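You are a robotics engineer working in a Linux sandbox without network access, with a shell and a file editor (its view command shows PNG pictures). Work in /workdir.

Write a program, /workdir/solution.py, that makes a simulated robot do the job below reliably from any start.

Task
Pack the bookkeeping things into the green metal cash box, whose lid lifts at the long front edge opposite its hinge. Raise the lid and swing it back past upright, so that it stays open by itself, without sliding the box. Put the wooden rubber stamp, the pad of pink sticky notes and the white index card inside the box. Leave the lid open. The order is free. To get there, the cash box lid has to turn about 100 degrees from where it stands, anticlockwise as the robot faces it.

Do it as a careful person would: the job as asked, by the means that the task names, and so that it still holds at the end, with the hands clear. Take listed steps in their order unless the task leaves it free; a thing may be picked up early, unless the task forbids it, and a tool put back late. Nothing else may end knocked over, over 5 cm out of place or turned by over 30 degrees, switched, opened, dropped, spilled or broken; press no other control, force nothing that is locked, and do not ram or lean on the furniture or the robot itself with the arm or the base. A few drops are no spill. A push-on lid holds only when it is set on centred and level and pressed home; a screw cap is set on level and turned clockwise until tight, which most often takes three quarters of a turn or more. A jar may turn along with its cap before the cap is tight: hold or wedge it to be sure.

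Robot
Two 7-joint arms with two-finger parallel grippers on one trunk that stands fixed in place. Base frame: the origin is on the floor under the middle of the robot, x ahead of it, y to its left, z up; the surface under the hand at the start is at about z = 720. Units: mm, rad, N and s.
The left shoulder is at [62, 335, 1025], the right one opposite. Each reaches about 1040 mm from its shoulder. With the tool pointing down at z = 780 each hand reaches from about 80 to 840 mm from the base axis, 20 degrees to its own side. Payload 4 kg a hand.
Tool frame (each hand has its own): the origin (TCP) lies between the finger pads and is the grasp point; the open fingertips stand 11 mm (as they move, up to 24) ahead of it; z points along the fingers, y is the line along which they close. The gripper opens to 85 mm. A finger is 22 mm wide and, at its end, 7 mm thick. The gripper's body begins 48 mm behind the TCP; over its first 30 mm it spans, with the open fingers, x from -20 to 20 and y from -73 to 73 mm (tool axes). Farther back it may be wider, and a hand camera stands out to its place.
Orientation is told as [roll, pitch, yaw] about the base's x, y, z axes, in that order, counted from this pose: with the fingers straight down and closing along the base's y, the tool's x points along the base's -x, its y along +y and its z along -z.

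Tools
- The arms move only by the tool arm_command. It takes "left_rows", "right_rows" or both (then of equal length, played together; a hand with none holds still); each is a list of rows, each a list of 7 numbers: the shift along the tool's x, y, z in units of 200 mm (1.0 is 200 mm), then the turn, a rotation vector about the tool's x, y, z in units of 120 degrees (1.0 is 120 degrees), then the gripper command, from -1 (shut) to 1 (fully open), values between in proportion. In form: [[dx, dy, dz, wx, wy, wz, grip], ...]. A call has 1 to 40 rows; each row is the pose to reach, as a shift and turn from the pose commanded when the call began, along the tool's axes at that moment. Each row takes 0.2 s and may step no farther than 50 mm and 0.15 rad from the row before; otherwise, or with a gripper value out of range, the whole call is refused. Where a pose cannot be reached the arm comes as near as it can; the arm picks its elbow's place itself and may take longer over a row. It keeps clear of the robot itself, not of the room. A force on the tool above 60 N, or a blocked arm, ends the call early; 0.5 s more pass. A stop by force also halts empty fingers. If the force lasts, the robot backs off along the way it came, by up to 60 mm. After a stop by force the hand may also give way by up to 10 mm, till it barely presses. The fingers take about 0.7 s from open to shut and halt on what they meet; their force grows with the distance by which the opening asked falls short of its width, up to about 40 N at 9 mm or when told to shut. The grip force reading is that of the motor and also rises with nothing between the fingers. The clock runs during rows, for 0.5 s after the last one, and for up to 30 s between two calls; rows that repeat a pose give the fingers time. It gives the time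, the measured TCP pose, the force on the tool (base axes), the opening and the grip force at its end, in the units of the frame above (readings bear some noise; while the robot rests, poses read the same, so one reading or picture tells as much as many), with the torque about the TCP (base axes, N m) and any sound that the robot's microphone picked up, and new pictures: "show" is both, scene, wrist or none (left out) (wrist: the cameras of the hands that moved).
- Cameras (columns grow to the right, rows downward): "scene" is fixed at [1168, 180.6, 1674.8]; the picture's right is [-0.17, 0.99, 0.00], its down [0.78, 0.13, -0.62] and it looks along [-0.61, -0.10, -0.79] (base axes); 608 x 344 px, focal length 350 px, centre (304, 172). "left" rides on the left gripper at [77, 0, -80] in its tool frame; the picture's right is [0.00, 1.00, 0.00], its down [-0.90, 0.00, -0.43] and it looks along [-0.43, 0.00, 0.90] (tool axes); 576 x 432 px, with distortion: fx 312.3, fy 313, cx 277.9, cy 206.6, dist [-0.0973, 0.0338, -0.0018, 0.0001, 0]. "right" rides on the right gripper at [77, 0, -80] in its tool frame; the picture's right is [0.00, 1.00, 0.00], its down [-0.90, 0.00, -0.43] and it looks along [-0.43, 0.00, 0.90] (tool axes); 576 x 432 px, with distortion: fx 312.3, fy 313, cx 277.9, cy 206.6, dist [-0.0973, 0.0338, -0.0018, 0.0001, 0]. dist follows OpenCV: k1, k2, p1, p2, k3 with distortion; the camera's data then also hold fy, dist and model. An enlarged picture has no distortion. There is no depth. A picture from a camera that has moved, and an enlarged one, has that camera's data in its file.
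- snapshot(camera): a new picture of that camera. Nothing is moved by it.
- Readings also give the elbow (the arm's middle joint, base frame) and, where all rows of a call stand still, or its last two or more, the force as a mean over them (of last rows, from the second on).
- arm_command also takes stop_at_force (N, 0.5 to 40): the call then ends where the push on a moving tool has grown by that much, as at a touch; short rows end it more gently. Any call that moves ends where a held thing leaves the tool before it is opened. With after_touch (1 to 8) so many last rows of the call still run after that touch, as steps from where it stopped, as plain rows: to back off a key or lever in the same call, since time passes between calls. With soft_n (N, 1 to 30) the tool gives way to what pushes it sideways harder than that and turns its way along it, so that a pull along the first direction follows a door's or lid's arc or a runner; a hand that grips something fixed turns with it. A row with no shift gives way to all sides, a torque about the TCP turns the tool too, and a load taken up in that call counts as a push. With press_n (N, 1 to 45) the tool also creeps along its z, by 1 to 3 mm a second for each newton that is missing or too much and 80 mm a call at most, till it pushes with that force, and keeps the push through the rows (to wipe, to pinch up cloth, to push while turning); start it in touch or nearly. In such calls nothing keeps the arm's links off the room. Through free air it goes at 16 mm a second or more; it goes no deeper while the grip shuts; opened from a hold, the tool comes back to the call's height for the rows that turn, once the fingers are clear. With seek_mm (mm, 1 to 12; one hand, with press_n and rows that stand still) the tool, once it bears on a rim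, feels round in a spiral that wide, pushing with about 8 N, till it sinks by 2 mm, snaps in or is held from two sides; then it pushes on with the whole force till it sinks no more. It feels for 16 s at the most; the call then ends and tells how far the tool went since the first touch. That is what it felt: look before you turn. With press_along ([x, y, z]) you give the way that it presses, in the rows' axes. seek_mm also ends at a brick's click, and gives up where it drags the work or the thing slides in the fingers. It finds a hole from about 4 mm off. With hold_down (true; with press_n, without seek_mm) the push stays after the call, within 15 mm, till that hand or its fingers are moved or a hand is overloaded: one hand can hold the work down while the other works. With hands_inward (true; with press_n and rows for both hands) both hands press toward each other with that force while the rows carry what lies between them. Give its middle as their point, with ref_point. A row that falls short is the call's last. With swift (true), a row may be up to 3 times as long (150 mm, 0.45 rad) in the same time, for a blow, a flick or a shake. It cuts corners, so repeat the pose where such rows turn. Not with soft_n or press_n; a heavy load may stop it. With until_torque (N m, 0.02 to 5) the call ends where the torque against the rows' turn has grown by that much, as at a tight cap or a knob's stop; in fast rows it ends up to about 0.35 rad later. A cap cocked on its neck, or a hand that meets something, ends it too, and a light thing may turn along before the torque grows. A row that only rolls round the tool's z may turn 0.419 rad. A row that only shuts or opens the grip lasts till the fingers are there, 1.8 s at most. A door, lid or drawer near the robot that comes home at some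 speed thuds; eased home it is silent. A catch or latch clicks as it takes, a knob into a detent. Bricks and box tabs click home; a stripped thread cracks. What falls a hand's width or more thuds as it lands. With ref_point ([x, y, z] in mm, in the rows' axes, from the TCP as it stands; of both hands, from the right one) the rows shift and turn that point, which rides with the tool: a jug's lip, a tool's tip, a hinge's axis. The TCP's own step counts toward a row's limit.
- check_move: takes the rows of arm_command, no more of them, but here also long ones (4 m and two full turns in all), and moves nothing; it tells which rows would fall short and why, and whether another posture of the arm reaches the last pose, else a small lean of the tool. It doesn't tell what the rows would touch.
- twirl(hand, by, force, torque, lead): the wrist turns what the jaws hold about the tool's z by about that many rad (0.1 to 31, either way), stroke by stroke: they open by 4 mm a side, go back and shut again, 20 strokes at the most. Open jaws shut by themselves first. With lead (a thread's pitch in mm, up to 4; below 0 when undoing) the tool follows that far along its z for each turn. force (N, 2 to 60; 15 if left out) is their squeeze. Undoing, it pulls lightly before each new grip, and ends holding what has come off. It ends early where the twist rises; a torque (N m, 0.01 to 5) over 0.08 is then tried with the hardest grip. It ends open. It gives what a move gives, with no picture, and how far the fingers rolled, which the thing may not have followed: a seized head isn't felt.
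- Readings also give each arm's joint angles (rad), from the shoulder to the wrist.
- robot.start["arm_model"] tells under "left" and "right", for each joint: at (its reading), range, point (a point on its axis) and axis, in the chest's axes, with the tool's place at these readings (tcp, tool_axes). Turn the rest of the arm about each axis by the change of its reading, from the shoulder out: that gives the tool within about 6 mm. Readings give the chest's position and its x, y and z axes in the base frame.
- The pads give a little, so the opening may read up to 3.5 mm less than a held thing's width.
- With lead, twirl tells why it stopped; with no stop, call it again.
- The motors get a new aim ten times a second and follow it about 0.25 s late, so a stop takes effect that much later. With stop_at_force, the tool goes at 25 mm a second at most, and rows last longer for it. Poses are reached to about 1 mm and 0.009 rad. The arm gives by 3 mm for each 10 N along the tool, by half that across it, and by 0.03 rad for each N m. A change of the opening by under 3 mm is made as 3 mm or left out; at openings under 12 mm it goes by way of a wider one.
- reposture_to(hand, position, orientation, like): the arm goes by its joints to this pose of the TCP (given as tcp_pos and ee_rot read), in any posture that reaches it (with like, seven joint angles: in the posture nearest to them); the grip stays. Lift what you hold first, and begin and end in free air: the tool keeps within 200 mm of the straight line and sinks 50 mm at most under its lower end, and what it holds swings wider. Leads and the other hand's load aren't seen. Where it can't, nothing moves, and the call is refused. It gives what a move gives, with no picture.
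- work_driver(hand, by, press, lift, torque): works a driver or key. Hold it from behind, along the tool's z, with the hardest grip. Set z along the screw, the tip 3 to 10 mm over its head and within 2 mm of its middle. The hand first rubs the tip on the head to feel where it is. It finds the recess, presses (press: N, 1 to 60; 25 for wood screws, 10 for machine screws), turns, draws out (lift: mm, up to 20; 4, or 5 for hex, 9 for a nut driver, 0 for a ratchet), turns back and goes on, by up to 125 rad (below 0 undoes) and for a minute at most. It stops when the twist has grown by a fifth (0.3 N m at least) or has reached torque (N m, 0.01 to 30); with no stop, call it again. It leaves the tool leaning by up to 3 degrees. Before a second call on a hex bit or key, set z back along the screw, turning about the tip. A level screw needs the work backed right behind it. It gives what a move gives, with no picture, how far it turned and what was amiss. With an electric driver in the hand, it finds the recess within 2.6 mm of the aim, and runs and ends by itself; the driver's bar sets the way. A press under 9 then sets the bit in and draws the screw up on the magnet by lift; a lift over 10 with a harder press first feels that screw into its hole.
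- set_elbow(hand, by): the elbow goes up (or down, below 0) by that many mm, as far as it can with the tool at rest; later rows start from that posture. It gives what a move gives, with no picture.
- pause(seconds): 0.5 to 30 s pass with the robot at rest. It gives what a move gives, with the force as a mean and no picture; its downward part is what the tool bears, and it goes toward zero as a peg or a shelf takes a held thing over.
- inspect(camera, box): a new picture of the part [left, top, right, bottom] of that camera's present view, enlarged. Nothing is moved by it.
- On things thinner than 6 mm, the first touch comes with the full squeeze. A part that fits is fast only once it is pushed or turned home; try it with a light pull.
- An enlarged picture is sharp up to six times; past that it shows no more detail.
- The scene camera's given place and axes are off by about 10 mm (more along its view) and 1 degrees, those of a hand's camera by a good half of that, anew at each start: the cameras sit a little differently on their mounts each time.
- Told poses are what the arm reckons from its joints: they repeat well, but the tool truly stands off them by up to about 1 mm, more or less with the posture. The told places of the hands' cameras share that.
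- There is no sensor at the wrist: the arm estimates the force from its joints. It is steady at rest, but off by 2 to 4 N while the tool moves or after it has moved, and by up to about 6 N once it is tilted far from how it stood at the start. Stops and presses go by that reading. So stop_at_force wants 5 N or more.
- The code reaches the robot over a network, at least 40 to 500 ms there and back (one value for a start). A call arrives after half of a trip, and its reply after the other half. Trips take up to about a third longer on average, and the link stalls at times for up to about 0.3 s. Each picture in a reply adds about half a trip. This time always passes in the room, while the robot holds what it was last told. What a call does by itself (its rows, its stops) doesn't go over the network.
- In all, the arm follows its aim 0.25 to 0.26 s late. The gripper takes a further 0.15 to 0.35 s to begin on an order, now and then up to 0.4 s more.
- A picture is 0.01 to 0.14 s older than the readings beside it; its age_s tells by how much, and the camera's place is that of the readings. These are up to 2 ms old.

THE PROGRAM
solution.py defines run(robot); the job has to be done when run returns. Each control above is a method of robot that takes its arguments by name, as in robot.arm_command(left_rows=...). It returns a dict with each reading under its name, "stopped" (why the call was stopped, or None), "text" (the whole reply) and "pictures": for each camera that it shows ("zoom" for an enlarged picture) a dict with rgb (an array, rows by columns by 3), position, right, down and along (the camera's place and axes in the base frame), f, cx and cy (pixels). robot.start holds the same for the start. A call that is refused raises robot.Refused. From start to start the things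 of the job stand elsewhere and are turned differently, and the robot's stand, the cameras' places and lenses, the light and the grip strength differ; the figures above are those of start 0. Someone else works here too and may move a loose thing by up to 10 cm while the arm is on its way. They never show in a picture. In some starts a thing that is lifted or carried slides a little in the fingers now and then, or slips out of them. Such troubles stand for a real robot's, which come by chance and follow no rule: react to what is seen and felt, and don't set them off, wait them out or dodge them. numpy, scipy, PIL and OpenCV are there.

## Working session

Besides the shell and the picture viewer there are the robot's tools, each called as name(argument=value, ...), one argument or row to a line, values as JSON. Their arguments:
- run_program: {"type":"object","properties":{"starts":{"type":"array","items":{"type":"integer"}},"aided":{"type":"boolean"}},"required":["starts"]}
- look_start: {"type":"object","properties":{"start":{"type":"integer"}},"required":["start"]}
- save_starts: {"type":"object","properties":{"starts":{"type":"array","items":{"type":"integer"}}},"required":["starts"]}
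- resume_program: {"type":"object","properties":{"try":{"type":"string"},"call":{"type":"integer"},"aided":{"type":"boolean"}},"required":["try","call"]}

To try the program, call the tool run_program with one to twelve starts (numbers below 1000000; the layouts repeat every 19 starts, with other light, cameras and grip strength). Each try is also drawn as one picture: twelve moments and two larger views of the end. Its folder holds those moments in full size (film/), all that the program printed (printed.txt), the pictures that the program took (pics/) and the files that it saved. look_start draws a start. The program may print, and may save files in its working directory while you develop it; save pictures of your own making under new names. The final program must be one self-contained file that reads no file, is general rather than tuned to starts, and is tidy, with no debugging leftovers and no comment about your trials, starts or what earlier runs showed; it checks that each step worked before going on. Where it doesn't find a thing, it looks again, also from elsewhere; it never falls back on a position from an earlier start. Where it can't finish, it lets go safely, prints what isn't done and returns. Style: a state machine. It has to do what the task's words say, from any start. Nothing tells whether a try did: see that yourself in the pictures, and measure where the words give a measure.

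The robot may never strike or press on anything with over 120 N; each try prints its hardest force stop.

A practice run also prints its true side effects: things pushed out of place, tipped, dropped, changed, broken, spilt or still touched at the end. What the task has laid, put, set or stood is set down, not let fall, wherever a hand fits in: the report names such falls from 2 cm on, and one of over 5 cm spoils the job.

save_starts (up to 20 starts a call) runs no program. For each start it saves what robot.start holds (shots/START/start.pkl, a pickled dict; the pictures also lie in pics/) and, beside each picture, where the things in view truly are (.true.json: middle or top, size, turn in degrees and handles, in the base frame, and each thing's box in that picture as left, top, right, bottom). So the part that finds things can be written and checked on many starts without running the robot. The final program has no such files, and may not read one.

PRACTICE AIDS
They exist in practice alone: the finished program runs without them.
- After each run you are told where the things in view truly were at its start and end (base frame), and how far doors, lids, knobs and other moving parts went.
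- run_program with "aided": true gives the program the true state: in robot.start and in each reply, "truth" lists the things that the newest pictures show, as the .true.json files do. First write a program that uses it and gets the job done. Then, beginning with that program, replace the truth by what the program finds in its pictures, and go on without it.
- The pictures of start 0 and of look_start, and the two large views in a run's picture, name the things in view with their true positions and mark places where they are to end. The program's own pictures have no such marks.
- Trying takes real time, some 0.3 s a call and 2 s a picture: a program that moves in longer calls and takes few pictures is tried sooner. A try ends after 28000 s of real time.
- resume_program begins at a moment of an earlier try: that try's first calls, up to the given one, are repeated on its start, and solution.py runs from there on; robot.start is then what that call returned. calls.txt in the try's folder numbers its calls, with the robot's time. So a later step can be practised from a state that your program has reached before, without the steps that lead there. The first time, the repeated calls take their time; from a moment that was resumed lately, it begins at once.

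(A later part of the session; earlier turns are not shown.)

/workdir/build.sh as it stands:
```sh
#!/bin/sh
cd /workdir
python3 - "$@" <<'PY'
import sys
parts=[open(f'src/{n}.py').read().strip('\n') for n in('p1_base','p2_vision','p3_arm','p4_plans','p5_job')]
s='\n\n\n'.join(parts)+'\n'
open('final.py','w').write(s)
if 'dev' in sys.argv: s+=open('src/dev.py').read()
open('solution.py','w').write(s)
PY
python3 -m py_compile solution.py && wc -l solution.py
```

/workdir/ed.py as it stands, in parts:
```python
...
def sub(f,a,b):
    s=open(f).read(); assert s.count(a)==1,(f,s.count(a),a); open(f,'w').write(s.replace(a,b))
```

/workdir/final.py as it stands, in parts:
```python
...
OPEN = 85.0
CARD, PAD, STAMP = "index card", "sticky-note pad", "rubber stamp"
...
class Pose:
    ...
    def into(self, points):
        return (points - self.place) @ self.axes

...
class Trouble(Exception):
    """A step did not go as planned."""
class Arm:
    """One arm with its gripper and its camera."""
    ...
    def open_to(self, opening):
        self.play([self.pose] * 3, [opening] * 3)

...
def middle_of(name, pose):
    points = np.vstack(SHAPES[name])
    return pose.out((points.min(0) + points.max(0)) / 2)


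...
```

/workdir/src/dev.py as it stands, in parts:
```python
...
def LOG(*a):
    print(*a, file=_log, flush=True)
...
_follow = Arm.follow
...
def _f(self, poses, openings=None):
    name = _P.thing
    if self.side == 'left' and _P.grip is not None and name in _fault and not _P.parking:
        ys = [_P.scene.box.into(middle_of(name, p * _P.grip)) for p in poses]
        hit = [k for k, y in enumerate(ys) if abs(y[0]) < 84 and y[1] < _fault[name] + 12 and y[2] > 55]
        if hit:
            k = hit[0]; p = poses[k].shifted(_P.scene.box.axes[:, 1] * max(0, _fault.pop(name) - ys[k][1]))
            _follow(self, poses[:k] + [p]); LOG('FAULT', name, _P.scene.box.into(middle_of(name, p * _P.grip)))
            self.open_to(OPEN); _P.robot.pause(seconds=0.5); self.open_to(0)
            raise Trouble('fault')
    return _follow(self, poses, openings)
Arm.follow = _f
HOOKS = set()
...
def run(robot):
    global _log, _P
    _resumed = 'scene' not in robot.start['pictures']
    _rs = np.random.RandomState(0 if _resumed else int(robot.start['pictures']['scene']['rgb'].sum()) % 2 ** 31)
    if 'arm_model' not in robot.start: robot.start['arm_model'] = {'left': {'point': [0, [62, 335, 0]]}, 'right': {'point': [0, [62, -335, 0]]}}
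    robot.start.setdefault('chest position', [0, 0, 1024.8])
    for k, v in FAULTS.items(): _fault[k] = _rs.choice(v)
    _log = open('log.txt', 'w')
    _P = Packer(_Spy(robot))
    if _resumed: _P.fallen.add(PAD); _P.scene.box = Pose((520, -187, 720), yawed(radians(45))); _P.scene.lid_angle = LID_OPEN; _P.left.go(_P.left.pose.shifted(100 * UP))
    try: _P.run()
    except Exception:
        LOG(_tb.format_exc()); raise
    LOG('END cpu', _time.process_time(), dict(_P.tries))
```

```bash
cd /workdir; cat src/p3_arm.py; cat ed.py sm.py
```

```text
# ---------------------------------------------------------------- moving

WRIST_BACK, WRIST_REACH = 310.0, (270.0, 720.0)
LOWEST_TWIST = {"left": radians(-250), "right": radians(-110)}
TOUCH_FORCE = 7


class Trouble(Exception):
    """A step did not go as planned."""


class Arm:
    """One arm with its gripper and its camera."""

    def __init__(self, robot, side):
        self.robot, self.side, self.reading = robot, side, robot.start
        self.shoulder = np.add(robot.start["chest position"], robot.start["arm_model"][side]["point"][1])
        self.asked_opening = OPEN
        self.mount_error = None

    def read(self, name):
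        return self.reading[f"{self.side}_{name}"]

    @property
    def pose(self):
        return Pose(self.read("tcp_pos"), Rotation.from_euler("xyz", self.read("ee_rot")).as_matrix() @ FINGERS_DOWN)

    def spare_reach(self, pose):
        distance = np.linalg.norm(pose.backed(WRIST_BACK).place - self.shoulder)
        return min(distance - WRIST_REACH[0], WRIST_REACH[1] - distance)

    def twist(self, pose):
        return swing_and_twist(pose.axes, LOWEST_TWIST[self.side])[1]

    def blend(self, start, goal, share):
        """A pose between two others, with the wrist turned the way round that it can go."""
        swings, twists = zip(*(swing_and_twist(pose.axes, LOWEST_TWIST[self.side]) for pose in (start, goal)))
        place, swing, twist = (a + (b - a) * share for a, b in ((start.place, goal.place), swings, twists))
        return Pose(place, turned(swing) @ attitude(twist))

    def line(self, start, goal, step=40.0):
        quarters = [self.blend(start, goal, share) for share in np.linspace(0, 1, 5)]
        turn = sum(map(angle_between, quarters, quarters[1:]))
        count = int(max(np.linalg.norm(goal.place - start.place) / step, turn / 0.12)) + 1
        return [self.blend(start, goal, k / count) for k in range(1, count + 1)]

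    def row(self, pose, opening):
        move = self.pose.inverse() * pose
        return np.r_[move.place / 200, turn_of(move.axes) / radians(120), 2 * opening / OPEN - 1].tolist()

    def reaches(self, poses):
        """Whether the robot expects the arm to get through poses from its present posture."""
        rows = np.array([self.row(pose, OPEN) for pose in poses[::-1][::len(poses) // 40 + 1][::-1]])
        for before, turn in zip(rows[:, 3:6], rows[1:, 3:6]):
            past_half_a_turn = np.linalg.norm(turn - before) > 1.5
            turn -= 3 * unit(turn) if past_half_a_turn else 0
        return "would fall short" not in self.robot.check_move(**{f"{self.side}_rows": rows.tolist()})["text"]

    def play(self, poses, openings=None, **options):
        """Runs through poses, a row each. Gives the reason if the arm stopped on the way."""
        waiting = list(zip(poses, itertools.repeat(self.asked_opening) if openings is None else openings))
        while waiting:
            rows = []
            for pose, opening in waiting[:40]:
                if rows and angle_between(self.pose, pose) > 2.6:
                    break
                rows.append(self.row(pose, opening))
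                self.asked_opening = opening
            self.reading = self.robot.arm_command(**{f"{self.side}_rows": rows}, **options)
            if self.reading["stopped"]:
                return self.reading["stopped"]
            waiting = waiting[len(rows):]
        return None

    def miss(self, goal):
        return max(np.linalg.norm(goal.place - self.pose.place), 150 * angle_between(self.pose, goal))

    def follow(self, poses, openings=None):
        """Moves through free air and makes sure of arriving."""
        stopped = self.play(poses, openings)
        if not stopped and 1.5 < self.miss(poses[-1]) < 25:
            stopped = self.play(self.line(self.pose, poses[-1]))
        if stopped:
            raise Trouble(stopped)
        if self.miss(poses[-1]) > 5:
            raise Trouble(f"the {self.side} arm fell short")

    def go(self, goal, step=40.0):
        self.follow(self.line(self.pose, goal, step))

    def feel(self, goal, step=4.0):
        """Creeps toward a pose. Tells whether something stopped the hand."""
        return bool(self.play(self.line(self.pose, goal, step), stop_at_force=TOUCH_FORCE))

    def open_to(self, opening):
        self.play([self.pose] * 3, [opening] * 3)

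    def reposture(self, goal, posture):
        orientation = Rotation.from_matrix(goal.axes @ FINGERS_DOWN).as_euler("xyz")
        self.reading = self.robot.reposture_to(hand=self.side, position=goal.place.tolist(),
                                               orientation=orientation.tolist(), like=list(posture))

    def unflip_shoulder(self):
        """Of the two shoulder postures that give a pose, takes the one with room to swing toward the box."""
        first, second, third, *others = self.read("joint angles")
        if abs(first) > np.pi / 2:
            self.reposture(self.pose, [wrapped(first + np.pi), -second, wrapped(third + np.pi), *others])

    def look(self):
        """A view from the hand. Until it has worked, the camera is first trued up on the open fingers."""
        picture = self.robot.snapshot(camera=self.side)["pictures"][self.side]
        opening = self.read("opening")
        if self.mount_error is None and opening > OPEN - 1:
            self.mount_error = fit_mount(picture, opening)
        return View(picture, np.zeros(6) if self.mount_error is None else self.mount_error, opening)


# ---------------------------------------------------------------- keeping clear

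WALL_BLOCKS = [corners((side * 76, side * 84), (-125, 125), (0, BOX_RIM)) for side in (-1, 1)] \
    + [corners((-84, 84), (side * 117, side * 125), (0, BOX_RIM)) for side in (-1, 1)]
LID_BLOCKS = [corners((-91, 84), (-125, 125), (54, 83)), corners((-6, 6), (-52, 52), (83, 100))]
LID_STAYS = radians(92)
# A way's margins: to what stands on the table, over the table, within the reach, and inside the table's edge.
WANTED_MARGINS, LEAST_MARGINS, MARGIN_COSTS = (13, 8, 0, 60), (4, 3, -15, 10), (40, 100, 40, 8)


def ranked(options):
    """Those of (cost, choice) that are possible, the cheapest first."""
    return sorted((option for option in options if option[0] < np.inf), key=lambda option: option[0])


def hand_balls(opening):
    """The hand and its wrist as balls in the tool frame: rows of x, y, z and radius."""
    tip, half = fingertip(opening), opening / 2
    finger = [(x, half + 3.5, tip - back, 4) for x in (-7, 0, 7) for back in (4, 12)] \
        + [(x, half + 7, tip - back, 7) for x in (-5, 5) for back in (21, 32)] \
        + [(0, half + 16, tip - 52, 17), (0, half / 2 + 35, tip - 72, 19), (0, 54, -88, 20)]
    body = [(0, 0, -90, 40), (-33, 0, -100, 22), (82, 0, -90, 33), (55, 25, -190, 28), (55, -25, -190, 28)] \
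        + [(0, 0, z, 47) for z in range(-130, -320, -45)]
    return np.vstack([finger, np.multiply(finger, (1, -1, 1, 1)), body])


def thing_balls(name, pose):
    """Points all over a thing at a pose, as balls without a size."""
    points = np.vstack([corners(*(np.linspace(low, high, 2 + int((high - low) / 12))
                                  for low, high in zip(part.min(0), part.max(0)))) for part in SHAPES[name]])
    return np.c_[pose.out(points), np.zeros(len(points))]


def middle_of(name, pose):
    points = np.vstack(SHAPES[name])
    return pose.out((points.min(0) + points.max(0)) / 2)


@dataclass
class Scene:
    """What has been seen of the box, the table's edge and the things."""
    box: Pose = None
    lid_angle: float = 0.0
    edge: Pose = None
    things: dict = field(default_factory=dict)

    def without(self, name):
        return replace(self, things={other: pose for other, pose in self.things.items() if other != name})

    def in_box(self, point):
        return self.lid_angle > LID_STAYS and bool((np.abs(self.box.into(point)[:2]) < BOX_HALF - 12).all())

    def ground(self, point):
        """The height at which things rest at a place."""
        return TABLE + BOX_FLOOR * self.in_box(point)

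    def holds(self, name):
        """Whether a thing was last seen in the box."""
        return name in self.things and self.in_box(middle_of(name, self.things[name]))

    def room(self, balls, poses=(Pose((0, 0, 0), np.eye(3)),)):
        """The least gap between balls, carried through poses, and whatever stands on the table."""
        blocks = [(pose, part) for name, pose in self.things.items() if name != CARD for part in SHAPES[name]]
        if self.box is not None:
            blocks += [(self.box, part) for part in WALL_BLOCKS]
            blocks += [(lid_pose(self.box, self.lid_angle), part) for part in LID_BLOCKS]
        centres = np.stack([pose.out(balls[:, :3]) for pose in poses])
        least = np.inf
        for pose, part in blocks:
            local = pose.into(centres)
            gaps = np.maximum(part.min(0) - local, local - part.max(0))
            distances = np.linalg.norm(np.maximum(gaps, 0), axis=-1) + np.minimum(gaps.max(-1), 0)
            least = min(least, (distances - balls[:, 3]).min())
        return least

    def inside_edge(self, points):
        return -self.edge.into(points)[..., 0]

    def ways(self, start, goal):
        """(cost, places, shares of the hand's turn) of ways between two places.

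        A way is straight, or hops over a wall and comes down right behind it, or runs level and round the lid's
        left end. On a level way the hand turns all along, or at one of the corners.
        """
        yield 0, [start, goal], [0, 1]
        for lift, share in itertools.product(range(10, 70, 5), np.arange(0.4, 1, 0.05)):
            top = max(start[2], goal[2]) + lift
            hop = [start, at_height(start, top), at_height(start + share * (goal - start), top), goal]
            yield 5 * lift - 40 * (1 - share), hop, [0, 0, 1, 1]
        bends = [[]]
        if self.box is not None:
            for aside, behind in itertools.product((195, 215, 240, 270), (215, 270)):
                front, back = self.box.out([(20, aside, 0), (behind, aside, 0)])
                bends += [[back], [back, front], [front, back]]
            bends += [[self.box.out((x, y, 0))] for x in (-30, 20) for y in (140, 195, 240)]
        lifts = [*range(0, 330, 20), *np.arange(-40, -abs(start[2] - goal[2]) - 40, -40)]
        for lift, spots in itertools.product(lifts, bends):
            places = [at_height(place, max(start[2], goal[2]) + lift) for place in (start, *spots, goal)]
            covered = np.r_[0, np.cumsum(np.linalg.norm(np.diff(places, axis=0), axis=1) + 1)]
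            cost = covered[-1] - np.linalg.norm(level(goal - start)) + (5 * lift if lift >= 0 else 300 - lift)
            yield cost, [start, *places, goal], [0, *covered / covered[-1], 1]
            for corner in range(1, len(places) + 1):
                yield (cost + 40, [start, *places[:corner], *places[corner - 1:], goal],
                       [0] * (corner + 1) + [1] * (len(places) - corner + 2))

    def free_ways(self, arm, goal, balls, load):
        """Row poses of the ways to a goal that are free, within reach, and keep a load over the table.

        The cheapest comes first. No margin is asked for that the two ends do not have.
        """
        def margins(poses):
            lowest = min((pose.out(balls[:, :3])[:, 2] - balls[:, 3]).min() for pose in poses)
            inside = 100 if load is None else self.inside_edge(np.array([pose.out(load) for pose in poses])).min()
            return np.array([self.room(balls, poses), lowest - TABLE, min(map(arm.spare_reach, poses)), inside])

        def along(chain, step):
            return [pose for leg in zip(chain, chain[1:]) for pose in arm.line(*leg, step)]

        start, waiting = arm.pose, []
        wanted, least = np.minimum([WANTED_MARGINS, LEAST_MARGINS], margins([start, goal]) - 3)
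        axes_at = cache(lambda share: arm.blend(start, goal, share).axes)
        for cost, places, shares in sorted(self.ways(start.place, goal.place), key=lambda way: way[0]):
            chain = [Pose(place, axes_at(share)) for place, share in zip(places, shares)]
            if all((margins(poses) >= least).all() for poses in (chain, along(chain, 100))):
                found = margins(along(chain, 12))
                if (found >= least).all():
                    waiting = ranked([*waiting, (cost + np.maximum(wanted - found, 0) @ MARGIN_COSTS, chain)])
            while waiting and waiting[0][0] <= cost:
                yield along(waiting.pop(0)[1], 30)
        yield from (along(chain, 30) for _, chain in waiting)

    def route(self, arm, goal, balls, load=None):
        """A free way that the arm can follow. The load is a point in the tool frame."""
        for poses in itertools.islice(self.free_ways(arm, goal, balls, load), 0, 300, 15):
            if arm.reaches(poses):
                return poses
        raise Trouble(f"there is no free way for the {arm.side} hand")
V,A,P,J,B,D='src/p2_vision.py','src/p3_arm.py','src/p4_plans.py','src/p5_job.py','src/p1_base.py','src/dev.py'
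def sub(f,a,b):
    s=open(f).read(); assert s.count(a)==1,(f,s.count(a),a); open(f,'w').write(s.replace(a,b))
import sys,glob,re
for run in sys.argv[1].split(','):
  for d in sorted(glob.glob(f'/workdir/runs/{run}_start*'),key=lambda d:int(d.split('start')[1])):
    L=open(d+'/log.txt').read().split('\n'); print('==',d.split('/')[-1],L[-2][:150]); n=0;st=''
    for l in L:
        m=re.match(r'  #(\d+)',l)
        if m: n=int(m[1])
        if l.startswith('STATE'): st=' '.join(l.split('|')[0].split()[1:3])
        if l.startswith(('TROUBLE','FAULT')) or re.search(r'see_\w+ .*(\[\]|None)$',l) and 'survey' not in st or 'REFUSED' in l or 'heard' in l or 'check stop' in l or re.search('(track_held.*|fit_mount) +None',l) or ('carry' in l and len(sys.argv)>2): print('  ',n,st,'|',re.sub(r'\s+',' ',l)[:130] if 'heard' not in l else 'heard'+l.split('heard')[1][:30])
```

```bash
cd /workdir; python3 - <<'E'
from ed import *
sub(D,"""    return _follow(self, poses, openings)
Arm.follow = _f""","""    if self.side == 'left' and _P.grip is not None and name in _drop and not _P.parking:
        ys = [_P.scene.box.into(middle_of(name, p * _P.grip)) for p in poses]
        hit = [k for k, y in enumerate(ys) if y[0] < _drop[name] and y[1] < 290]
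        if hit:
            k = hit[0]; _drop.pop(name)
            _follow(self, poses[:k + 1]); LOG('FAULT drop', name, ys[k])
            self.open_to(40 if name == CARD else OPEN); _P.robot.pause(seconds=0.5); self.open_to(0)
            raise Trouble('fault')
    return _follow(self, poses, openings)
Arm.follow = _f
DROPS = {CARD: [230, 200, 170, 140, 110, 80, 50]}
_drop = {}""")
sub(D,"""    _log = open('log.txt', 'w')""","""    for k, v in DROPS.items(): _drop[k] = _rs.choice(v)
    _log = open('log.txt', 'w')""")
E
./build.sh dev; grep -h "carry index" runs/04[4-8]_start*/log.txt | head -30; grep -h "STATE lay_card" runs/048_start*/log.txt | cut -c1-250 | head -12
```

```text
1846 solution.py
      carry index card len 514 z 64.0 70.0 51.0 inside 70.0 twist [-145. -138.] cpu 0.3
      carry index card len 347 z 51.0 117.0 97.0 inside 126.0 twist [-139. -138.] cpu 1.0
      carry index card len 560 z 58.0 93.0 50.0 inside 71.0 twist [-139. -135.] cpu 1.4
      carry index card len 304 z 50.0 113.0 103.0 inside 125.0 twist [-135. -135.] cpu 0.1
      carry index card len 344 z 65.0 65.0 52.0 inside 72.0 twist [-150. -135.] cpu 0.0
      carry index card len 353 z 52.0 119.0 99.0 inside 121.0 twist [-135. -135.] cpu 0.8
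      carry index card len 472 z 58.0 73.0 73.0 inside 71.0 twist [-155. -131.] cpu 0.0
      carry index card len 294 z 73.0 133.0 123.0 inside 116.0 twist [-131. -129.] cpu 0.4
      carry index card len 656 z 59.0 93.0 50.0 inside 71.0 twist [-135. -136.] cpu 3.0
      carry index card len 300 z 50.0 115.0 100.0 inside 132.0 twist [-136. -136.] cpu 0.6
      carry index card len 579 z 62.0 88.0 52.0 inside 70.0 twist [-155. -137.] cpu 2.6
      carry index card len 325 z 53.0 103.0 103.0 inside 120.0 twist [-137. -136.] cpu 1.0
      carry index card len 512 z 57.0 99.0 72.0 inside 71.0 twist [-110. -136.] cpu 1.6
      carry index card len 292 z 71.0 133.0 123.0 inside 124.0 twist [-136. -137.] cpu 0.2
      carry index card len 544 z 60.0 81.0 81.0 inside 69.0 twist [-139. -117.] cpu 0.1
      carry index card len 295 z 80.0 141.0 131.0 inside 117.0 twist [-117. -115.] cpu 0.2
      carry index card len 414 z 63.0 63.0 52.0 inside 69.0 twist [-155. -136.] cpu 0.1
      carry index card len 328 z 51.0 103.0 103.0 inside 119.0 twist [-136. -135.] cpu 0.9
      carry index card len 491 z 59.0 98.0 73.0 inside 70.0 twist [-115. -135.] cpu 0.4
      carry index card len 291 z 73.0 134.0 124.0 inside 121.0 twist [-135. -135.] cpu 0.2
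      carry index card len 574 z 60.0 80.0 80.0 inside 70.0 twist [-135. -117.] cpu 0.1
      carry index card len 290 z 80.0 139.0 129.0 inside 120.0 twist [-116. -115.] cpu 0.2
      carry index card len 420 z 61.0 96.0 72.0 inside 71.0 twist [-140. -135.] cpu 0.3
      carry index card len 296 z 72.0 133.0 123.0 inside 119.0 twist [-136. -135.] cpu 0.2
      carry index card len 516 z 60.0 73.0 73.0 inside 71.0 twist [-130. -135.] cpu 0.1
      carry index card len 295 z 73.0 134.0 124.0 inside 119.0 twist [-135. -135.] cpu 0.2
      carry index card len 443 z 58.0 73.0 73.0 inside 71.0 twist [-155. -135.] cpu 0.1
      carry index card len 292 z 74.0 134.0 124.0 inside 121.0 twist [-135. -135.] cpu 0.2
      carry index card len 587 z 64.0 70.0 51.0 inside 42.0 twist [-111. -135.] cpu 6.3
      carry index card len 290 z 51.0 114.0 99.0 inside 135.0 twist [-135. -135.] cpu 0.9
STATE lay_card index card | box [ 520.5 -187.5  720.    44.5] 105.0 edge [626.2 338.5 720.  135. ] {'rubber': array([687.2,  39.2, 720. ,  90.6]), 'sticky': array([ 521.3, -159.5,  724. ,   44.6]), 'index ': array([637.4, 327.3, 720. , 152.9])}
STATE lay_card index card | box [ 519.6 -185.1  720.    44.8] 105.0 edge [724.7 437.6 720.  134.8] {'rubber': array([722.9, 144.8, 720. , 139.5]), 'sticky': array([ 519.1, -156.1,  724. ,   44.8]), 'index ': array([734.5, 427.8, 720. ,  92.5])}
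STATE lay_card index card | box [ 484.  -221.9  720.    44.9] 105.0 edge [539.  251.1 720.  135.1] {'rubber': array([593.6, -33.2, 720. ,  -7.1]), 'sticky': array([ 484.8, -193.8,  724. ,   44.2]), 'index ': array([548.7, 241.4, 720. , 128.3])}
STATE lay_card index card | box [ 521.1 -257.7  720.    44.9] 105.0 edge [670.8 311.6 720.  134.9] {'rubber': array([662.9,  -2.2, 720. ,  47.2]), 'sticky': array([ 474.4, -193.8,  724. ,   44.7]), 'index ': array([682.4, 300. , 720. , 137.8])}
STATE lay_card index card | box [ 521.1 -257.7  720.    44.9] 105.0 edge [551.9 192.7 720.  134.9] {'rubber': array([662.9,  -2.2, 720. ,  47.2]), 'sticky': array([ 474.4, -193.8,  724. ,   44.7]), 'index ': array([563.7, 180.9, 720. , 146.4])}
STATE lay_card index card | box [ 518.5 -186.1  720.    45.6] 105.0 edge [621.5 332.4 720.  134.9] {'rubber': array([646.2,  10.9, 720. , 143.8]), 'sticky': array([ 518.6, -158.4,  724. ,   46. ]), 'index ': array([633.2, 320.6, 720. , 117.8])}
STATE lay_card index card | box [ 555.3 -151.3  720.    45. ] 105.0 edge [716.8 429.4 720.  135. ] {'rubber': array([710.2, 232.5, 720. ,  11.1]), 'sticky': array([ 555.5, -122.9,  724. ,   45.1]), 'index ': array([728.5, 417.7, 720. ,  71.7])}
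STATE lay_card index card | box [ 520.1 -188.3  720.    44.6] 105.0 edge [682.2 394.9 720.  134.8] {'rubber': array([567.3, 227.1, 720. ,  27.2]), 'sticky': array([ 522. , -160. ,  724. ,   44.4]), 'index ': array([693.2, 383.8, 720. , 102.9])}
STATE lay_card index card | box [ 555.1 -222.   720.    45.1] 105.0 edge [696.5 338.  720.  134.9] {'rubber': array([713.4,  40.8, 720. ,  18.4]), 'sticky': array([ 548. , -187.3,  724. ,   44.9]), 'index ': array([708.1, 326.4, 720. ,  63.9])}
STATE lay_card index card | box [ 482.7 -222.2  720.    45.1] 105.0 edge [574.7 288.3 720.  134.9] {'rubber': array([705.2, 114.3, 720. ,  28.6]), 'sticky': array([ 482.6, -193. ,  724. ,   45.4]), 'index ': array([585.2, 277.8, 720. ,  71. ])}
STATE lay_card index card | box [ 518.3 -186.3  720.    44.8] 105.0 edge [736.2 447.  720.  135.2] {'rubber': array([653.2, 143.8, 720. ,  60.8]), 'sticky': array([ 518.4, -158. ,  724. ,   44.8]), 'index ': array([747.2, 436.1, 720. ,  22.7])}
STATE lay_card index card | box [ 517.8 -185.6  720.    45.3] 105.0 edge [674.  385.5 720.  135.1] {'rubber': array([645.1,  59.9, 720. ,  33.3]), 'sticky': array([ 517.9, -157.7,  724. ,   45.1]), 'index ': array([685.6, 374. , 720. ,  70.4])}
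```

run_program(
  starts=[140,141,142,143,144,145,146,147,148,149,150,151],
  aided=true,
)

```text
start 140: the program ran to its end; ended at 271 s after 163 calls; force stops 0; side effects: none; picture: runs/050_start140/film.png
truly, at the start (base frame, mm): cash box lid middle [483.0, -224.0, 796.0], turned to -0.0 degrees (shut 0.0, open 105.0); rubber stamp middle [705.0, 115.0, 759.0], turned 29.0 degrees; sticky notes middle [468.0, 82.0, 725.0], turned -115.0 degrees; index card middle [610.0, 253.0, 721.0], turned -110.0 degrees; cash box middle [484.0, -223.0, 746.0], turned -45.0 degrees
truly, at the end (base frame, mm): cash box lid middle [576.0, -131.0, 854.0], turned to 105.0 degrees (shut 0.0, open 105.0); rubber stamp middle [402.0, -208.0, 763.0], turned -45.0 degrees; cash box top [484.0, -223.0, 724.0], turned -45.0 degrees; sticky notes middle [485.0, -194.0, 729.0], turned 135.0 degrees; index card middle [507.0, -244.0, 733.0], turned -61.0 degrees; cash box middle [484.0, -223.0, 746.0], turned -45.0 degrees
truly, parts that move: cash box lid turns from 0 (shut) to 105 (open) degrees: -0 at the start, -0 to 105 on the way, 105 at the end
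lay_card: fault
The lid is open and all three things are in the box.

start 141: the program ran to its end; ended at 353 s after 197 calls; force stops 0; side effects: index card was let fall 5 cm into its place; picture: runs/050_start141/film.png
truly, at the start (base frame, mm): cash box lid middle [518.0, -189.0, 796.0], turned to -0.0 degrees (shut 0.0, open 105.0); rubber stamp middle [658.0, 146.0, 759.0], turned -121.0 degrees; sticky notes middle [561.0, 194.0, 725.0], turned 112.0 degrees; index card middle [763.0, 353.0, 721.0], turned -150.0 degrees; cash box middle [520.0, -187.0, 746.0], turned -45.0 degrees
truly, at the end (base frame, mm): cash box lid middle [612.0, -96.0, 854.0], turned to 105.0 degrees (shut 0.0, open 105.0); rubber stamp middle [441.0, -137.0, 763.0], turned -136.0 degrees; cash box top [520.0, -188.0, 724.0], turned -45.0 degrees; sticky notes middle [519.0, -158.0, 729.0], turned -45.0 degrees; index card middle [547.0, -213.0, 733.0], turned -57.0 degrees; cash box middle [520.0, -188.0, 746.0], turned -45.0 degrees
truly, parts that move: cash box lid turns from 0 (shut) to 105 (open) degrees: -0 at the start, -0 to 105 on the way, 105 at the end
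lay_card: fault
The lid is open and all three things are in the box.

start 142: the program ran to its end; ended at 433 s after 260 calls; force stops 0; side effects: sticky notes was let fall 2 cm into its place; picture: runs/050_start142/film.png
truly, at the start (base frame, mm): cash box lid middle [518.0, -189.0, 796.0], turned to -0.0 degrees (shut 0.0, open 105.0); rubber stamp middle [647.0, 61.0, 759.0], turned 34.0 degrees; sticky notes middle [348.0, 1.0, 725.0], turned -117.0 degrees; index card middle [728.0, 334.0, 721.0], turned -111.0 degrees; cash box middle [520.0, -187.0, 746.0], turned -45.0 degrees
truly, at the end (base frame, mm): cash box lid middle [612.0, -96.0, 854.0], turned to 105.0 degrees (shut 0.0, open 105.0); rubber stamp middle [448.0, -143.0, 763.0], turned 46.0 degrees; cash box top [520.0, -188.0, 724.0], turned -45.0 degrees; sticky notes middle [527.0, -165.0, 729.0], turned 45.0 degrees; index card middle [557.0, -203.0, 734.0], turned -65.0 degrees; cash box middle [520.0, -188.0, 746.0], turned -45.0 degrees
truly, parts that move: cash box lid turns from 0 (shut) to 105 (open) degrees: -0 at the start, -0 to 105 on the way, 105 at the end
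set_down: stopped in row 7 (left hand): the held thing left the tool; the commanded pose is now the measured one
set_down: stopped in row 11 (left hand): the held thing left the tool; the commanded pose is now the measured one
lay_card: stopped in row 11 (left hand): the held thing left the tool; the commanded pose is now the measured one
The lid is open and all three things are in the box.
The sticky-note pad was not set down: it slipped out of the fingers and fell into the box.

start 143: the program ran to its end; ended at 428 s after 269 calls; force stops 0; side effects: none; picture: runs/050_start143/film.png
truly, at the start (base frame, mm): cash box lid middle [518.0, -189.0, 796.0], turned to -0.0 degrees (shut 0.0, open 105.0); rubber stamp middle [630.0, 12.0, 759.0], turned 143.0 degrees; sticky notes middle [637.0, 169.0, 725.0], turned 61.0 degrees; index card middle [704.0, 329.0, 721.0], turned 38.0 degrees; cash box middle [520.0, -187.0, 746.0], turned -45.0 degrees
truly, at the end (base frame, mm): cash box lid middle [612.0, -96.0, 854.0], turned to 105.0 degrees (shut 0.0, open 105.0); rubber stamp middle [437.0, -173.0, 763.0], turned 140.0 degrees; cash box top [520.0, -187.0, 724.0], turned -45.0 degrees; sticky notes middle [522.0, -159.0, 729.0], turned -45.0 degrees; index card middle [557.0, -233.0, 725.0], turned 43.0 degrees; cash box middle [520.0, -187.0, 746.0], turned -45.0 degrees
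truly, parts that move: cash box lid turns from 0 (shut) to 105 (open) degrees: -0 at the start, -0 to 105 on the way, 105 at the end
lay_card: fault
The lid is open and all three things are in the box.

start 144: the program ran to its end; ended at 489 s after 244 calls; force stops 0; side effects: index card was let fall 3 cm into its place; picture: runs/050_start144/film.png
truly, at the start (base frame, mm): cash box lid middle [518.0, -189.0, 796.0], turned to -0.0 degrees (shut 0.0, open 105.0); rubber stamp middle [564.0, -46.0, 759.0], turned 78.0 degrees; sticky notes middle [414.0, 23.0, 725.0], turned 106.0 degrees; index card middle [647.0, 228.0, 721.0], turned -153.0 degrees
truly, at the end (base frame, mm): cash box lid middle [612.0, -96.0, 854.0], turned to 105.0 degrees (shut 0.0, open 105.0); rubber stamp middle [433.0, -175.0, 763.0], turned 135.0 degrees; cash box top [520.0, -187.0, 724.0], turned -45.0 degrees; sticky notes middle [518.0, -161.0, 729.0], turned 45.0 degrees; index card middle [555.0, -230.0, 731.0], turned -121.0 degrees; cash box middle [520.0, -187.0, 746.0], turned -45.0 degrees
truly, parts that move: cash box lid turns from 0 (shut) to 105 (open) degrees: -0 at the start, -0 to 105 on the way, 105 at the end
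lay_card: fault
lay_card: there is no free way for the left hand
The lid is open and all three things are in the box.

start 145: the program ran to its end; ended at 258 s after 159 calls; force stops 0; side effects: none; picture: runs/050_start145/film.png
truly, at the start (base frame, mm): cash box lid middle [483.0, -224.0, 796.0], turned to -0.0 degrees (shut 0.0, open 105.0); rubber stamp middle [575.0, -5.0, 759.0], turned 18.0 degrees; sticky notes middle [453.0, 34.0, 725.0], turned 91.0 degrees; index card middle [718.0, 226.0, 721.0], turned 97.0 degrees; cash box middle [484.0, -223.0, 746.0], turned -45.0 degrees
truly, at the end (base frame, mm): cash box lid middle [576.0, -131.0, 854.0], turned to 105.0 degrees (shut 0.0, open 105.0); rubber stamp middle [405.0, -199.0, 763.0], turned -45.0 degrees; cash box top [484.0, -223.0, 724.0], turned -45.0 degrees; sticky notes middle [485.0, -193.0, 729.0], turned 134.0 degrees; index card middle [505.0, -249.0, 733.0], turned 126.0 degrees; cash box middle [484.0, -223.0, 746.0], turned -45.0 degrees
truly, parts that move: cash box lid turns from 0 (shut) to 105 (open) degrees: -0 at the start, -0 to 105 on the way, 105 at the end
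lay_card: fault
The lid is open and all three things are in the box.

start 146: the program ran to its end; ended at 449 s after 233 calls; force stops 0; side effects: none; picture: runs/050_start146/film.png
truly, at the start (base frame, mm): cash box lid middle [518.0, -189.0, 796.0], turned to -0.0 degrees (shut 0.0, open 105.0); rubber stamp middle [597.0, 167.0, 759.0], turned 125.0 degrees; sticky notes middle [535.0, 82.0, 725.0], turned -60.0 degrees; index card middle [725.0, 401.0, 721.0], turned 47.0 degrees; cash box middle [520.0, -187.0, 746.0], turned -45.0 degrees
truly, at the end (base frame, mm): cash box lid middle [612.0, -96.0, 854.0], turned to 105.0 degrees (shut 0.0, open 105.0); rubber stamp middle [440.0, -166.0, 763.0], turned 135.0 degrees; cash box top [520.0, -188.0, 724.0], turned -45.0 degrees; sticky notes middle [520.0, -157.0, 729.0], turned -135.0 degrees; index card middle [546.0, -217.0, 732.0], turned 71.0 degrees; cash box middle [520.0, -188.0, 746.0], turned -45.0 degrees
truly, parts that move: cash box lid turns from 0 (shut) to 105 (open) degrees: -0 at the start, -0 to 105 on the way, 105 at the end
lay_card: fault
The lid is open and all three things are in the box.

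start 147: the program ran to its end; ended at 498 s after 256 calls; force stops 0; side effects: none; picture: runs/050_start147/film.png
truly, at the start (base frame, mm): cash box lid middle [483.0, -224.0, 796.0], turned to -0.0 degrees (shut 0.0, open 105.0); rubber stamp middle [557.0, 201.0, 759.0], turned -130.0 degrees; sticky notes middle [578.0, -4.0, 725.0], turned -18.0 degrees; index card middle [726.0, 355.0, 721.0], turned -172.0 degrees; cash box middle [484.0, -223.0, 746.0], turned -45.0 degrees
truly, at the end (base frame, mm): cash box lid middle [576.0, -131.0, 854.0], turned to 105.0 degrees (shut 0.0, open 105.0); rubber stamp middle [400.0, -208.0, 763.0], turned -46.0 degrees; cash box top [484.0, -223.0, 724.0], turned -45.0 degrees; sticky notes middle [486.0, -193.0, 729.0], turned -136.0 degrees; index card middle [531.0, -271.0, 725.0], turned -135.0 degrees; cash box middle [484.0, -223.0, 746.0], turned -45.0 degrees
truly, parts that move: cash box lid turns from 0 (shut) to 105 (open) degrees: -0 at the start, -0 to 105 on the way, 105 at the end
grasp: the sticky-note pad is not where it was
lay_card: fault
The lid is open and all three things are in the box.

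start 148: the program ran to its end; ended at 343 s after 196 calls; force stops 0; side effects: none; picture: runs/050_start148/film.png
truly, at the start (base frame, mm): cash box lid middle [553.0, -154.0, 796.0], turned to -0.0 degrees (shut 0.0, open 105.0); rubber stamp middle [457.0, 37.0, 759.0], turned -104.0 degrees; sticky notes middle [565.0, 220.0, 725.0], turned -93.0 degrees; index card middle [776.0, 235.0, 721.0], turned -17.0 degrees; cash box middle [555.0, -152.0, 746.0], turned -45.0 degrees
truly, at the end (base frame, mm): cash box lid middle [647.0, -60.0, 854.0], turned to 105.0 degrees (shut 0.0, open 105.0); rubber stamp middle [480.0, -129.0, 763.0], turned -45.0 degrees; cash box top [555.0, -152.0, 724.0], turned -45.0 degrees; sticky notes middle [556.0, -124.0, 729.0], turned 134.0 degrees; index card middle [587.0, -180.0, 732.0], turned -48.0 degrees; cash box middle [555.0, -152.0, 746.0], turned -45.0 degrees
truly, parts that move: cash box lid turns from 0 (shut) to 105 (open) degrees: -0 at the start, -0 to 105 on the way, 105 at the end
lay_card: fault
The lid is open and all three things are in the box.

start 149: the program ran to its end; ended at 324 s after 186 calls; force stops 0; side effects: none; picture: runs/050_start149/film.png
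truly, at the start (base frame, mm): cash box lid middle [483.0, -224.0, 796.0], turned to -0.0 degrees (shut 0.0, open 105.0); rubber stamp middle [535.0, -47.0, 759.0], turned -173.0 degrees; sticky notes middle [577.0, 71.0, 725.0], turned 58.0 degrees; index card middle [728.0, 315.0, 721.0], turned -82.0 degrees; cash box middle [484.0, -223.0, 746.0], turned -45.0 degrees
truly, at the end (base frame, mm): cash box lid middle [576.0, -131.0, 854.0], turned to 105.0 degrees (shut 0.0, open 105.0); rubber stamp middle [407.0, -170.0, 763.0], turned -135.0 degrees; cash box top [484.0, -223.0, 724.0], turned -45.0 degrees; sticky notes middle [484.0, -193.0, 729.0], turned -45.0 degrees; index card middle [504.0, -248.0, 733.0], turned -56.0 degrees; cash box middle [484.0, -223.0, 746.0], turned -45.0 degrees
truly, parts that move: cash box lid turns from 0 (shut) to 105 (open) degrees: -0 at the start, -0 to 105 on the way, 105 at the end
lay_card: fault
The lid is open and all three things are in the box.

start 150: the program ran to its end; ended at 442 s after 270 calls; force stops 0; side effects: none; picture: runs/050_start150/film.png
truly, at the start (base frame, mm): cash box lid middle [589.0, -189.0, 796.0], turned to -0.0 degrees (shut 0.0, open 105.0); rubber stamp middle [687.0, 30.0, 759.0], turned -134.0 degrees; sticky notes middle [527.0, 44.0, 725.0], turned -130.0 degrees; index card middle [750.0, 277.0, 721.0], turned 9.0 degrees; cash box middle [590.0, -188.0, 746.0], turned -45.0 degrees
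truly, at the end (base frame, mm): cash box lid middle [682.0, -96.0, 854.0], turned to 105.0 degrees (shut 0.0, open 105.0); rubber stamp middle [506.0, -144.0, 763.0], turned -136.0 degrees; cash box top [590.0, -187.0, 724.0], turned -45.0 degrees; sticky notes middle [569.0, -166.0, 729.0], turned -46.0 degrees; index card middle [641.0, -238.0, 725.0], turned 44.0 degrees; cash box middle [590.0, -187.0, 746.0], turned -45.0 degrees
truly, parts that move: cash box lid turns from 0 (shut) to 105 (open) degrees: -0 at the start, -0 to 105 on the way, 105 at the end
lay_card: fault
The lid is open and all three things are in the box.

start 151: the program ran to its end; ended at 425 s after 307 calls; force stops 0; side effects: none; picture: runs/050_start151/film.png
truly, at the start (base frame, mm): cash box lid middle [518.0, -189.0, 796.0], turned to -0.0 degrees (shut 0.0, open 105.0); rubber stamp middle [607.0, 30.0, 759.0], turned -99.0 degrees; sticky notes middle [448.0, 37.0, 725.0], turned -44.0 degrees; index card middle [745.0, 218.0, 721.0], turned -28.0 degrees; cash box middle [520.0, -187.0, 746.0], turned -45.0 degrees
truly, at the end (base frame, mm): cash box lid middle [612.0, -95.0, 854.0], turned to 105.0 degrees (shut 0.0, open 105.0); rubber stamp middle [434.0, -172.0, 763.0], turned -45.0 degrees; cash box top [520.0, -187.0, 724.0], turned -45.0 degrees; sticky notes middle [520.0, -157.0, 729.0], turned -45.0 degrees; index card middle [547.0, -227.0, 731.0], turned -45.0 degrees; cash box middle [520.0, -187.0, 746.0], turned -45.0 degrees
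truly, parts that move: cash box lid turns from 0 (shut) to 105 (open) degrees: -0 at the start, -0 to 105 on the way, 105 at the end
set_down: the sticky-note pad has slipped out
set_down: stopped in row 19 (left hand): the held thing left the tool; the commanded pose is now the measured one
grasp: stopped in row 3 (left hand): the held thing left the tool; the commanded pose is now the measured one
lay_card: fault
The lid is open and all three things are in the box.
```

```bash
cd /workdir; python3 sm.py 050; grep -n "STATE\|TROUBLE\|FAULT\|track_held" runs/050_start141/log.txt | cut -c1-260 | tail -30
```

```text
== 050_start140 END cpu 29.698513871 {'box': 1, 'survey': 1, 'lid': 1, 'sticky-note pad': 1, 'index card': 1, 'recover': 1, ('put', 'index card'): 1, 'rubber stamp': 
   102 lay_card index | FAULT drop index card [114.4 192.5 70.6]
   105 lay_card index | TROUBLE lay_card fault
== 050_start141 END cpu 36.918010192 {'box': 1, 'survey': 1, 'lid': 1, 'sticky-note pad': 1, 'index card': 2, 'recover': 1, 'rubber stamp': 1, 'review': 1}
   103 lay_card index | FAULT drop index card [ 46.2 168.8 50.9]
   106 lay_card index | TROUBLE lay_card fault
== 050_start142 END cpu 48.358154227 {'box': 1, 'survey': 1, 'lid': 1, 'sticky-note pad': 3, 'recover': 3, ('take anew', 'sticky-note pad'): 1, 'index card': 2, 'rubb
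   56 set_down sticky-note | TROUBLE set_down stopped in row 7 (left hand): the held thing left the tool; the commanded pose is now the measured one
   116 set_down sticky-note | TROUBLE set_down stopped in row 11 (left hand): the held thing left the tool; the commanded pose is now the measured one
   167 lay_card index | TROUBLE lay_card stopped in row 11 (left hand): the held thing left the tool; the commanded pose is now the measured one
== 050_start143 END cpu 55.669204729 {'box': 1, 'survey': 1, ('park', 'rubber stamp'): 2, 'lid': 1, 'sticky-note pad': 1, 'index card': 3, 'recover': 1, 'rubber stamp
   133 lay_card index | FAULT drop index card [168.3 161.1 75.3]
   136 lay_card index | TROUBLE lay_card fault
   182 locate index |  see_table_edge None
== 050_start144 END cpu 63.773437383 {'box': 1, 'survey': 1, ('park', 'rubber stamp'): 1, 'lid': 1, 'sticky-note pad': 1, 'index card': 2, 'recover': 2, ('put', 'inde
   137 lay_card index | FAULT drop index card [122. 181.8 51.3]
   140 lay_card index | TROUBLE lay_card fault
   180 pinch_card index |  #180 check stop left hand would fall short: row 2, 3 (row 2: the arm would meet the robot's body; short by 49.0 mm and 0.0 rad; a
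   189 lay_card index | TROUBLE lay_card there is no free way for the left hand
== 050_start145 END cpu 32.365939209 {'box': 1, 'survey': 1, 'lid': 1, 'sticky-note pad': 1, 'index card': 1, 'recover': 1, ('put', 'index card'): 1, 'rubber stamp': 
   100 lay_card index | FAULT drop index card [115.7 193.3 83.7]
   103 lay_card index | TROUBLE lay_card fault
== 050_start146 END cpu 44.012347847 {'box': 1, 'survey': 1, ('park', 'sticky-note pad'): 1, 'lid': 1, 'sticky-note pad': 1, 'index card': 2, 'recover': 1, 'rubber st
   127 lay_card index | FAULT drop index card [131.8 164.1 93.6]
   130 lay_card index | TROUBLE lay_card fault
   167 pinch_card index |  #167 check stop left hand would fall short: row 2, 3 (row 2: the arm would meet the robot's body; short by 51.0 mm and 0.0 rad; a
   168 pinch_card index |  #168 check stop left hand would fall short: row 2, 3 (row 2: the arm would meet the robot's body; short by 64.0 mm and 0.0 rad; a
   196 check index |  see_sheet index card []
== 050_start147 END cpu 40.59614251 {'box': 1, 'survey': 1, ('park', 'sticky-note pad'): 2, ('find anew', 'sticky-note pad'): 1, 'recover': 2, 'lid': 1, 'sticky-note 
   38 grasp sticky-note | TROUBLE grasp the sticky-note pad is not where it was
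   165 lay_card index | FAULT drop index card [206.1 181. 77. ]
   168 lay_card index | TROUBLE lay_card fault
== 050_start148 END cpu 48.286110563 {'box': 1, 'survey': 1, 'lid': 1, 'sticky-note pad': 1, 'index card': 2, 'recover': 1, 'rubber stamp': 1, 'review': 1}
   70 locate index |  see_table_edge None
   106 lay_card index | FAULT drop index card [228.2 192.3 102.9]
   109 lay_card index | TROUBLE lay_card fault
== 050_start149 END cpu 38.798313789 {'box': 1, 'survey': 1, ('park', 'rubber stamp'): 1, 'lid': 1, 'sticky-note pad': 1, 'index card': 1, 'recover': 1, ('put', 'inde
   126 lay_card index | FAULT drop index card [ 89.6 185. 82.4]
   129 lay_card index | TROUBLE lay_card fault
== 050_start150 END cpu 57.792753263 {'box': 1, 'survey': 1, ('park', 'rubber stamp'): 1, ('park', 'sticky-note pad'): 1, 'lid': 1, 'sticky-note pad': 1, 'index card'
   21 find_parking rubber |  see_sheet index card []
   24 find_parking rubber |  see_sheet index card []
   177 lay_card index | FAULT drop index card [222.3 208.6 64.6]
   180 lay_card index | TROUBLE lay_card fault
== 050_start151 END cpu 43.325841436 {'box': 1, 'survey': 1, ('park', 'rubber stamp'): 1, ('park', 'sticky-note pad'): 1, 'recover': 4, 'lid': 1, 'sticky-note pad': 4
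   77 set_down sticky-note | TROUBLE set_down the sticky-note pad has slipped out
   119 set_down sticky-note | TROUBLE set_down stopped in row 19 (left hand): the held thing left the tool; the commanded pose is now the measured one
   170 grasp sticky-note | TROUBLE grasp stopped in row 3 (left hand): the held thing left the tool; the commanded pose is now the measured one
   246 lay_card index | FAULT drop index card [ 84.1 180.7 75.7]
   249 lay_card index | TROUBLE lay_card fault
22:STATE open_lid sticky-note pad | box [ 519.6 -187.3  720.    45.1] 0.0 edge [549.1 262.1 720.  135.6] {'sticky': array([558.8, 193.3, 720. ,  22.8]), 'rubber': array([654.6, 143.7, 720. ,  61.3])}
39:STATE locate sticky-note pad | box [ 520.  -186.3  720.    45.2] 105.0 edge [549.1 262.1 720.  135.6] {'sticky': array([558.8, 193.3, 720. ,  22.8]), 'rubber': array([654.6, 143.7, 720. ,  61.3])}
43:STATE grasp sticky-note pad | box [ 520.  -186.3  720.    45.2] 105.0 edge [549.1 262.1 720.  135.6] {'rubber': array([654.6, 143.7, 720. ,  61.3]), 'sticky': array([562.3, 193.9, 720. ,  23. ])}
56:      track_held sticky-note pad [0.1 0.8 0.9 0.6]
58:STATE set_down sticky-note pad | box [ 520.  -186.3  720.    45.2] 105.0 edge [549.1 262.1 720.  135.6] {'rubber': array([654.6, 143.7, 720. ,  61.3]), 'sticky': array([561.5, 193.8, 720. ,  22.9])}
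65:      track_held sticky-note pad [-0.2 -1.5  0.3  0.5]
72:STATE check sticky-note pad | box [ 520.  -186.3  720.    45.2] 105.0 edge [549.1 262.1 720.  135.6] {'rubber': array([654.6, 143.7, 720. ,  61.3]), 'sticky': array([ 519.9, -158. ,  724. , -134.8])}
76:STATE locate index card | box [ 520.  -186.3  720.    45.2] 105.0 edge [549.1 262.1 720.  135.6] {'rubber': array([654.6, 143.7, 720. ,  61.3]), 'sticky': array([ 519.8, -158.7,  724. ,   45.3])}
83:STATE slide_card index card | box [ 520.  -186.3  720.    45.2] 105.0 edge [702.8 413.5 720.  135.5] {'rubber': array([654.6, 143.7, 720. ,  61.3]), 'sticky': array([ 519.8, -158.7,  724. ,   45.3]), 'index ': array([764.5, 352.7, 720. ,  30.2])}
108:STATE pinch_card index card | box [ 520.  -186.3  720.    45.2] 105.0 edge [699.1 410.1 720.  135.5] {'rubber': array([654.6, 143.7, 720. ,  61.3]), 'sticky': array([ 519.8, -158.7,  724. ,   45.3]), 'index ': array([709.1, 400.3, 720. ,  31.7])}
120:STATE lay_card index card | box [ 520.  -186.3  720.    45.2] 105.0 edge [699.1 410.1 720.  135.5] {'rubber': array([654.6, 143.7, 720. ,  61.3]), 'sticky': array([ 519.8, -158.7,  724. ,   45.3]), 'index ': array([709.1, 400.3, 720. ,  31.7])}
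123:FAULT drop index card [ 46.2 168.8  50.9]
127:TROUBLE lay_card fault
128:STATE recover index card | box [ 520.  -186.3  720.    45.2] 105.0 edge [699.1 410.1 720.  135.5] {'rubber': array([654.6, 143.7, 720. ,  61.3]), 'sticky': array([ 519.8, -158.7,  724. ,   45.3]), 'index ': array([709.1, 400.3, 720. ,  31.7])}
136:STATE check index card | box [ 520.  -186.3  720.    45.2] 105.0 edge [699.1 410.1 720.  135.5] {'rubber': array([654.6, 143.7, 720. ,  61.3]), 'sticky': array([ 519.8, -158.7,  724. ,   45.3]), 'index ': array([432.4, -34.1, 720. ,   0. ])}
141:STATE locate index card | box [ 520.  -186.3  720.    45.2] 105.0 edge [341.7  50.4 720.  135.2] {'rubber': array([654.6, 143.7, 720. ,  61.3]), 'sticky': array([ 519.8, -158.7,  724. ,   45.3]), 'index ': array([423.1, -30.3, 720. ,  48.4])}
146:STATE slide_card index card | box [ 520.  -186.3  720.    45.2] 105.0 edge [341.7  50.3 720.  135.2] {'rubber': array([654.6, 143.7, 720. ,  61.3]), 'sticky': array([ 519.8, -158.7,  724. ,   45.3]), 'index ': array([423.2, -30.5, 720. ,  48.3])}
160:STATE pinch_card index card | box [ 520.  -186.3  720.    45.2] 105.0 edge [341.1  50.3 720.  135.4] {'rubber': array([654.6, 143.7, 720. ,  61.3]), 'sticky': array([ 519.8, -158.7,  724. ,   45.3]), 'index ': array([351.5,  40. , 720. ,  48.3])}
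172:STATE lay_card index card | box [ 520.  -186.3  720.    45.2] 105.0 edge [341.1  50.3 720.  135.4] {'rubber': array([654.6, 143.7, 720. ,  61.3]), 'sticky': array([ 519.8, -158.7,  724. ,   45.3]), 'index ': array([351.5,  40. , 720. ,  48.3])}
180:      track_held index card [-0.1 -0.  -1.   2.1]
189:STATE check index card | box [ 520.  -186.3  720.    45.2] 105.0 edge [341.1  50.3 720.  135.4] {'rubber': array([654.6, 143.7, 720. ,  61.3]), 'sticky': array([ 519.8, -158.7,  724. ,   45.3]), 'index ': array([ 564.1, -218.6,  724. ,   45.2])}
193:STATE locate rubber stamp | box [ 520.  -186.3  720.    45.2] 105.0 edge [341.1  50.3 720.  135.4] {'rubber': array([654.6, 143.7, 720. ,  61.3]), 'sticky': array([ 519.8, -158.7,  724. ,   45.3]), 'index ': array([ 546.2, -215.5,  724. ,  125.7])}
197:STATE grasp rubber stamp | box [ 520.  -186.3  720.    45.2] 105.0 edge [341.1  50.3 720.  135.4] {'sticky': array([ 519.8, -158.7,  724. ,   45.3]), 'index ': array([ 546.2, -215.5,  724. ,  125.7]), 'rubber': array([658.7, 144.7, 720. ,  60.4])}
209:      track_held rubber stamp [0.4 0.3 0.5 0.5]
211:STATE set_down rubber stamp | box [ 520.  -186.3  720.    45.2] 105.0 edge [341.1  50.3 720.  135.4] {'sticky': array([ 519.8, -158.7,  724. ,   45.3]), 'index ': array([ 546.2, -215.5,  724. ,  125.7]), 'rubber': array([659.3, 144.7, 720. ,  60.2])}
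217:      track_held rubber stamp [-0.1  0.  -0.2  0.4]
224:STATE check rubber stamp | box [ 520.  -186.3  720.    45.2] 105.0 edge [341.1  50.3 720.  135.4] {'sticky': array([ 519.8, -158.7,  724. ,   45.3]), 'index ': array([ 546.2, -215.5,  724. ,  125.7]), 'rubber': array([ 442.1, -137. ,  724. ,   45.2])}
228:STATE review rubber stamp | box [ 520.  -186.3  720.    45.2] 105.0 edge [341.1  50.3 720.  135.4] {'sticky': array([ 519.8, -158.7,  724. ,   45.3]), 'index ': array([ 546.2, -215.5,  724. ,  125.7]), 'rubber': array([ 442.3, -137.6,  724. ,   40.5])}
238:STATE finish rubber stamp | box [ 520.  -186.3  720.    45.2] 105.0 edge [341.1  50.3 720.  135.4] {'sticky': array([ 519.8, -158.7,  724. ,   45.3]), 'index ': array([ 546.2, -215.5,  724. ,  125.7]), 'rubber': array([ 442.3, -137.6,  724. ,   40.5])}
239:STATE report rubber stamp | box [ 520.  -186.3  720.    45.2] 105.0 edge [341.1  50.3 720.  135.4] {'sticky': array([ 519.8, -158.7,  724. ,   45.3]), 'index ': array([ 546.2, -215.5,  724. ,  125.7]), 'rubber': array([ 442.3, -137.6,  724. ,   40.5])}
```

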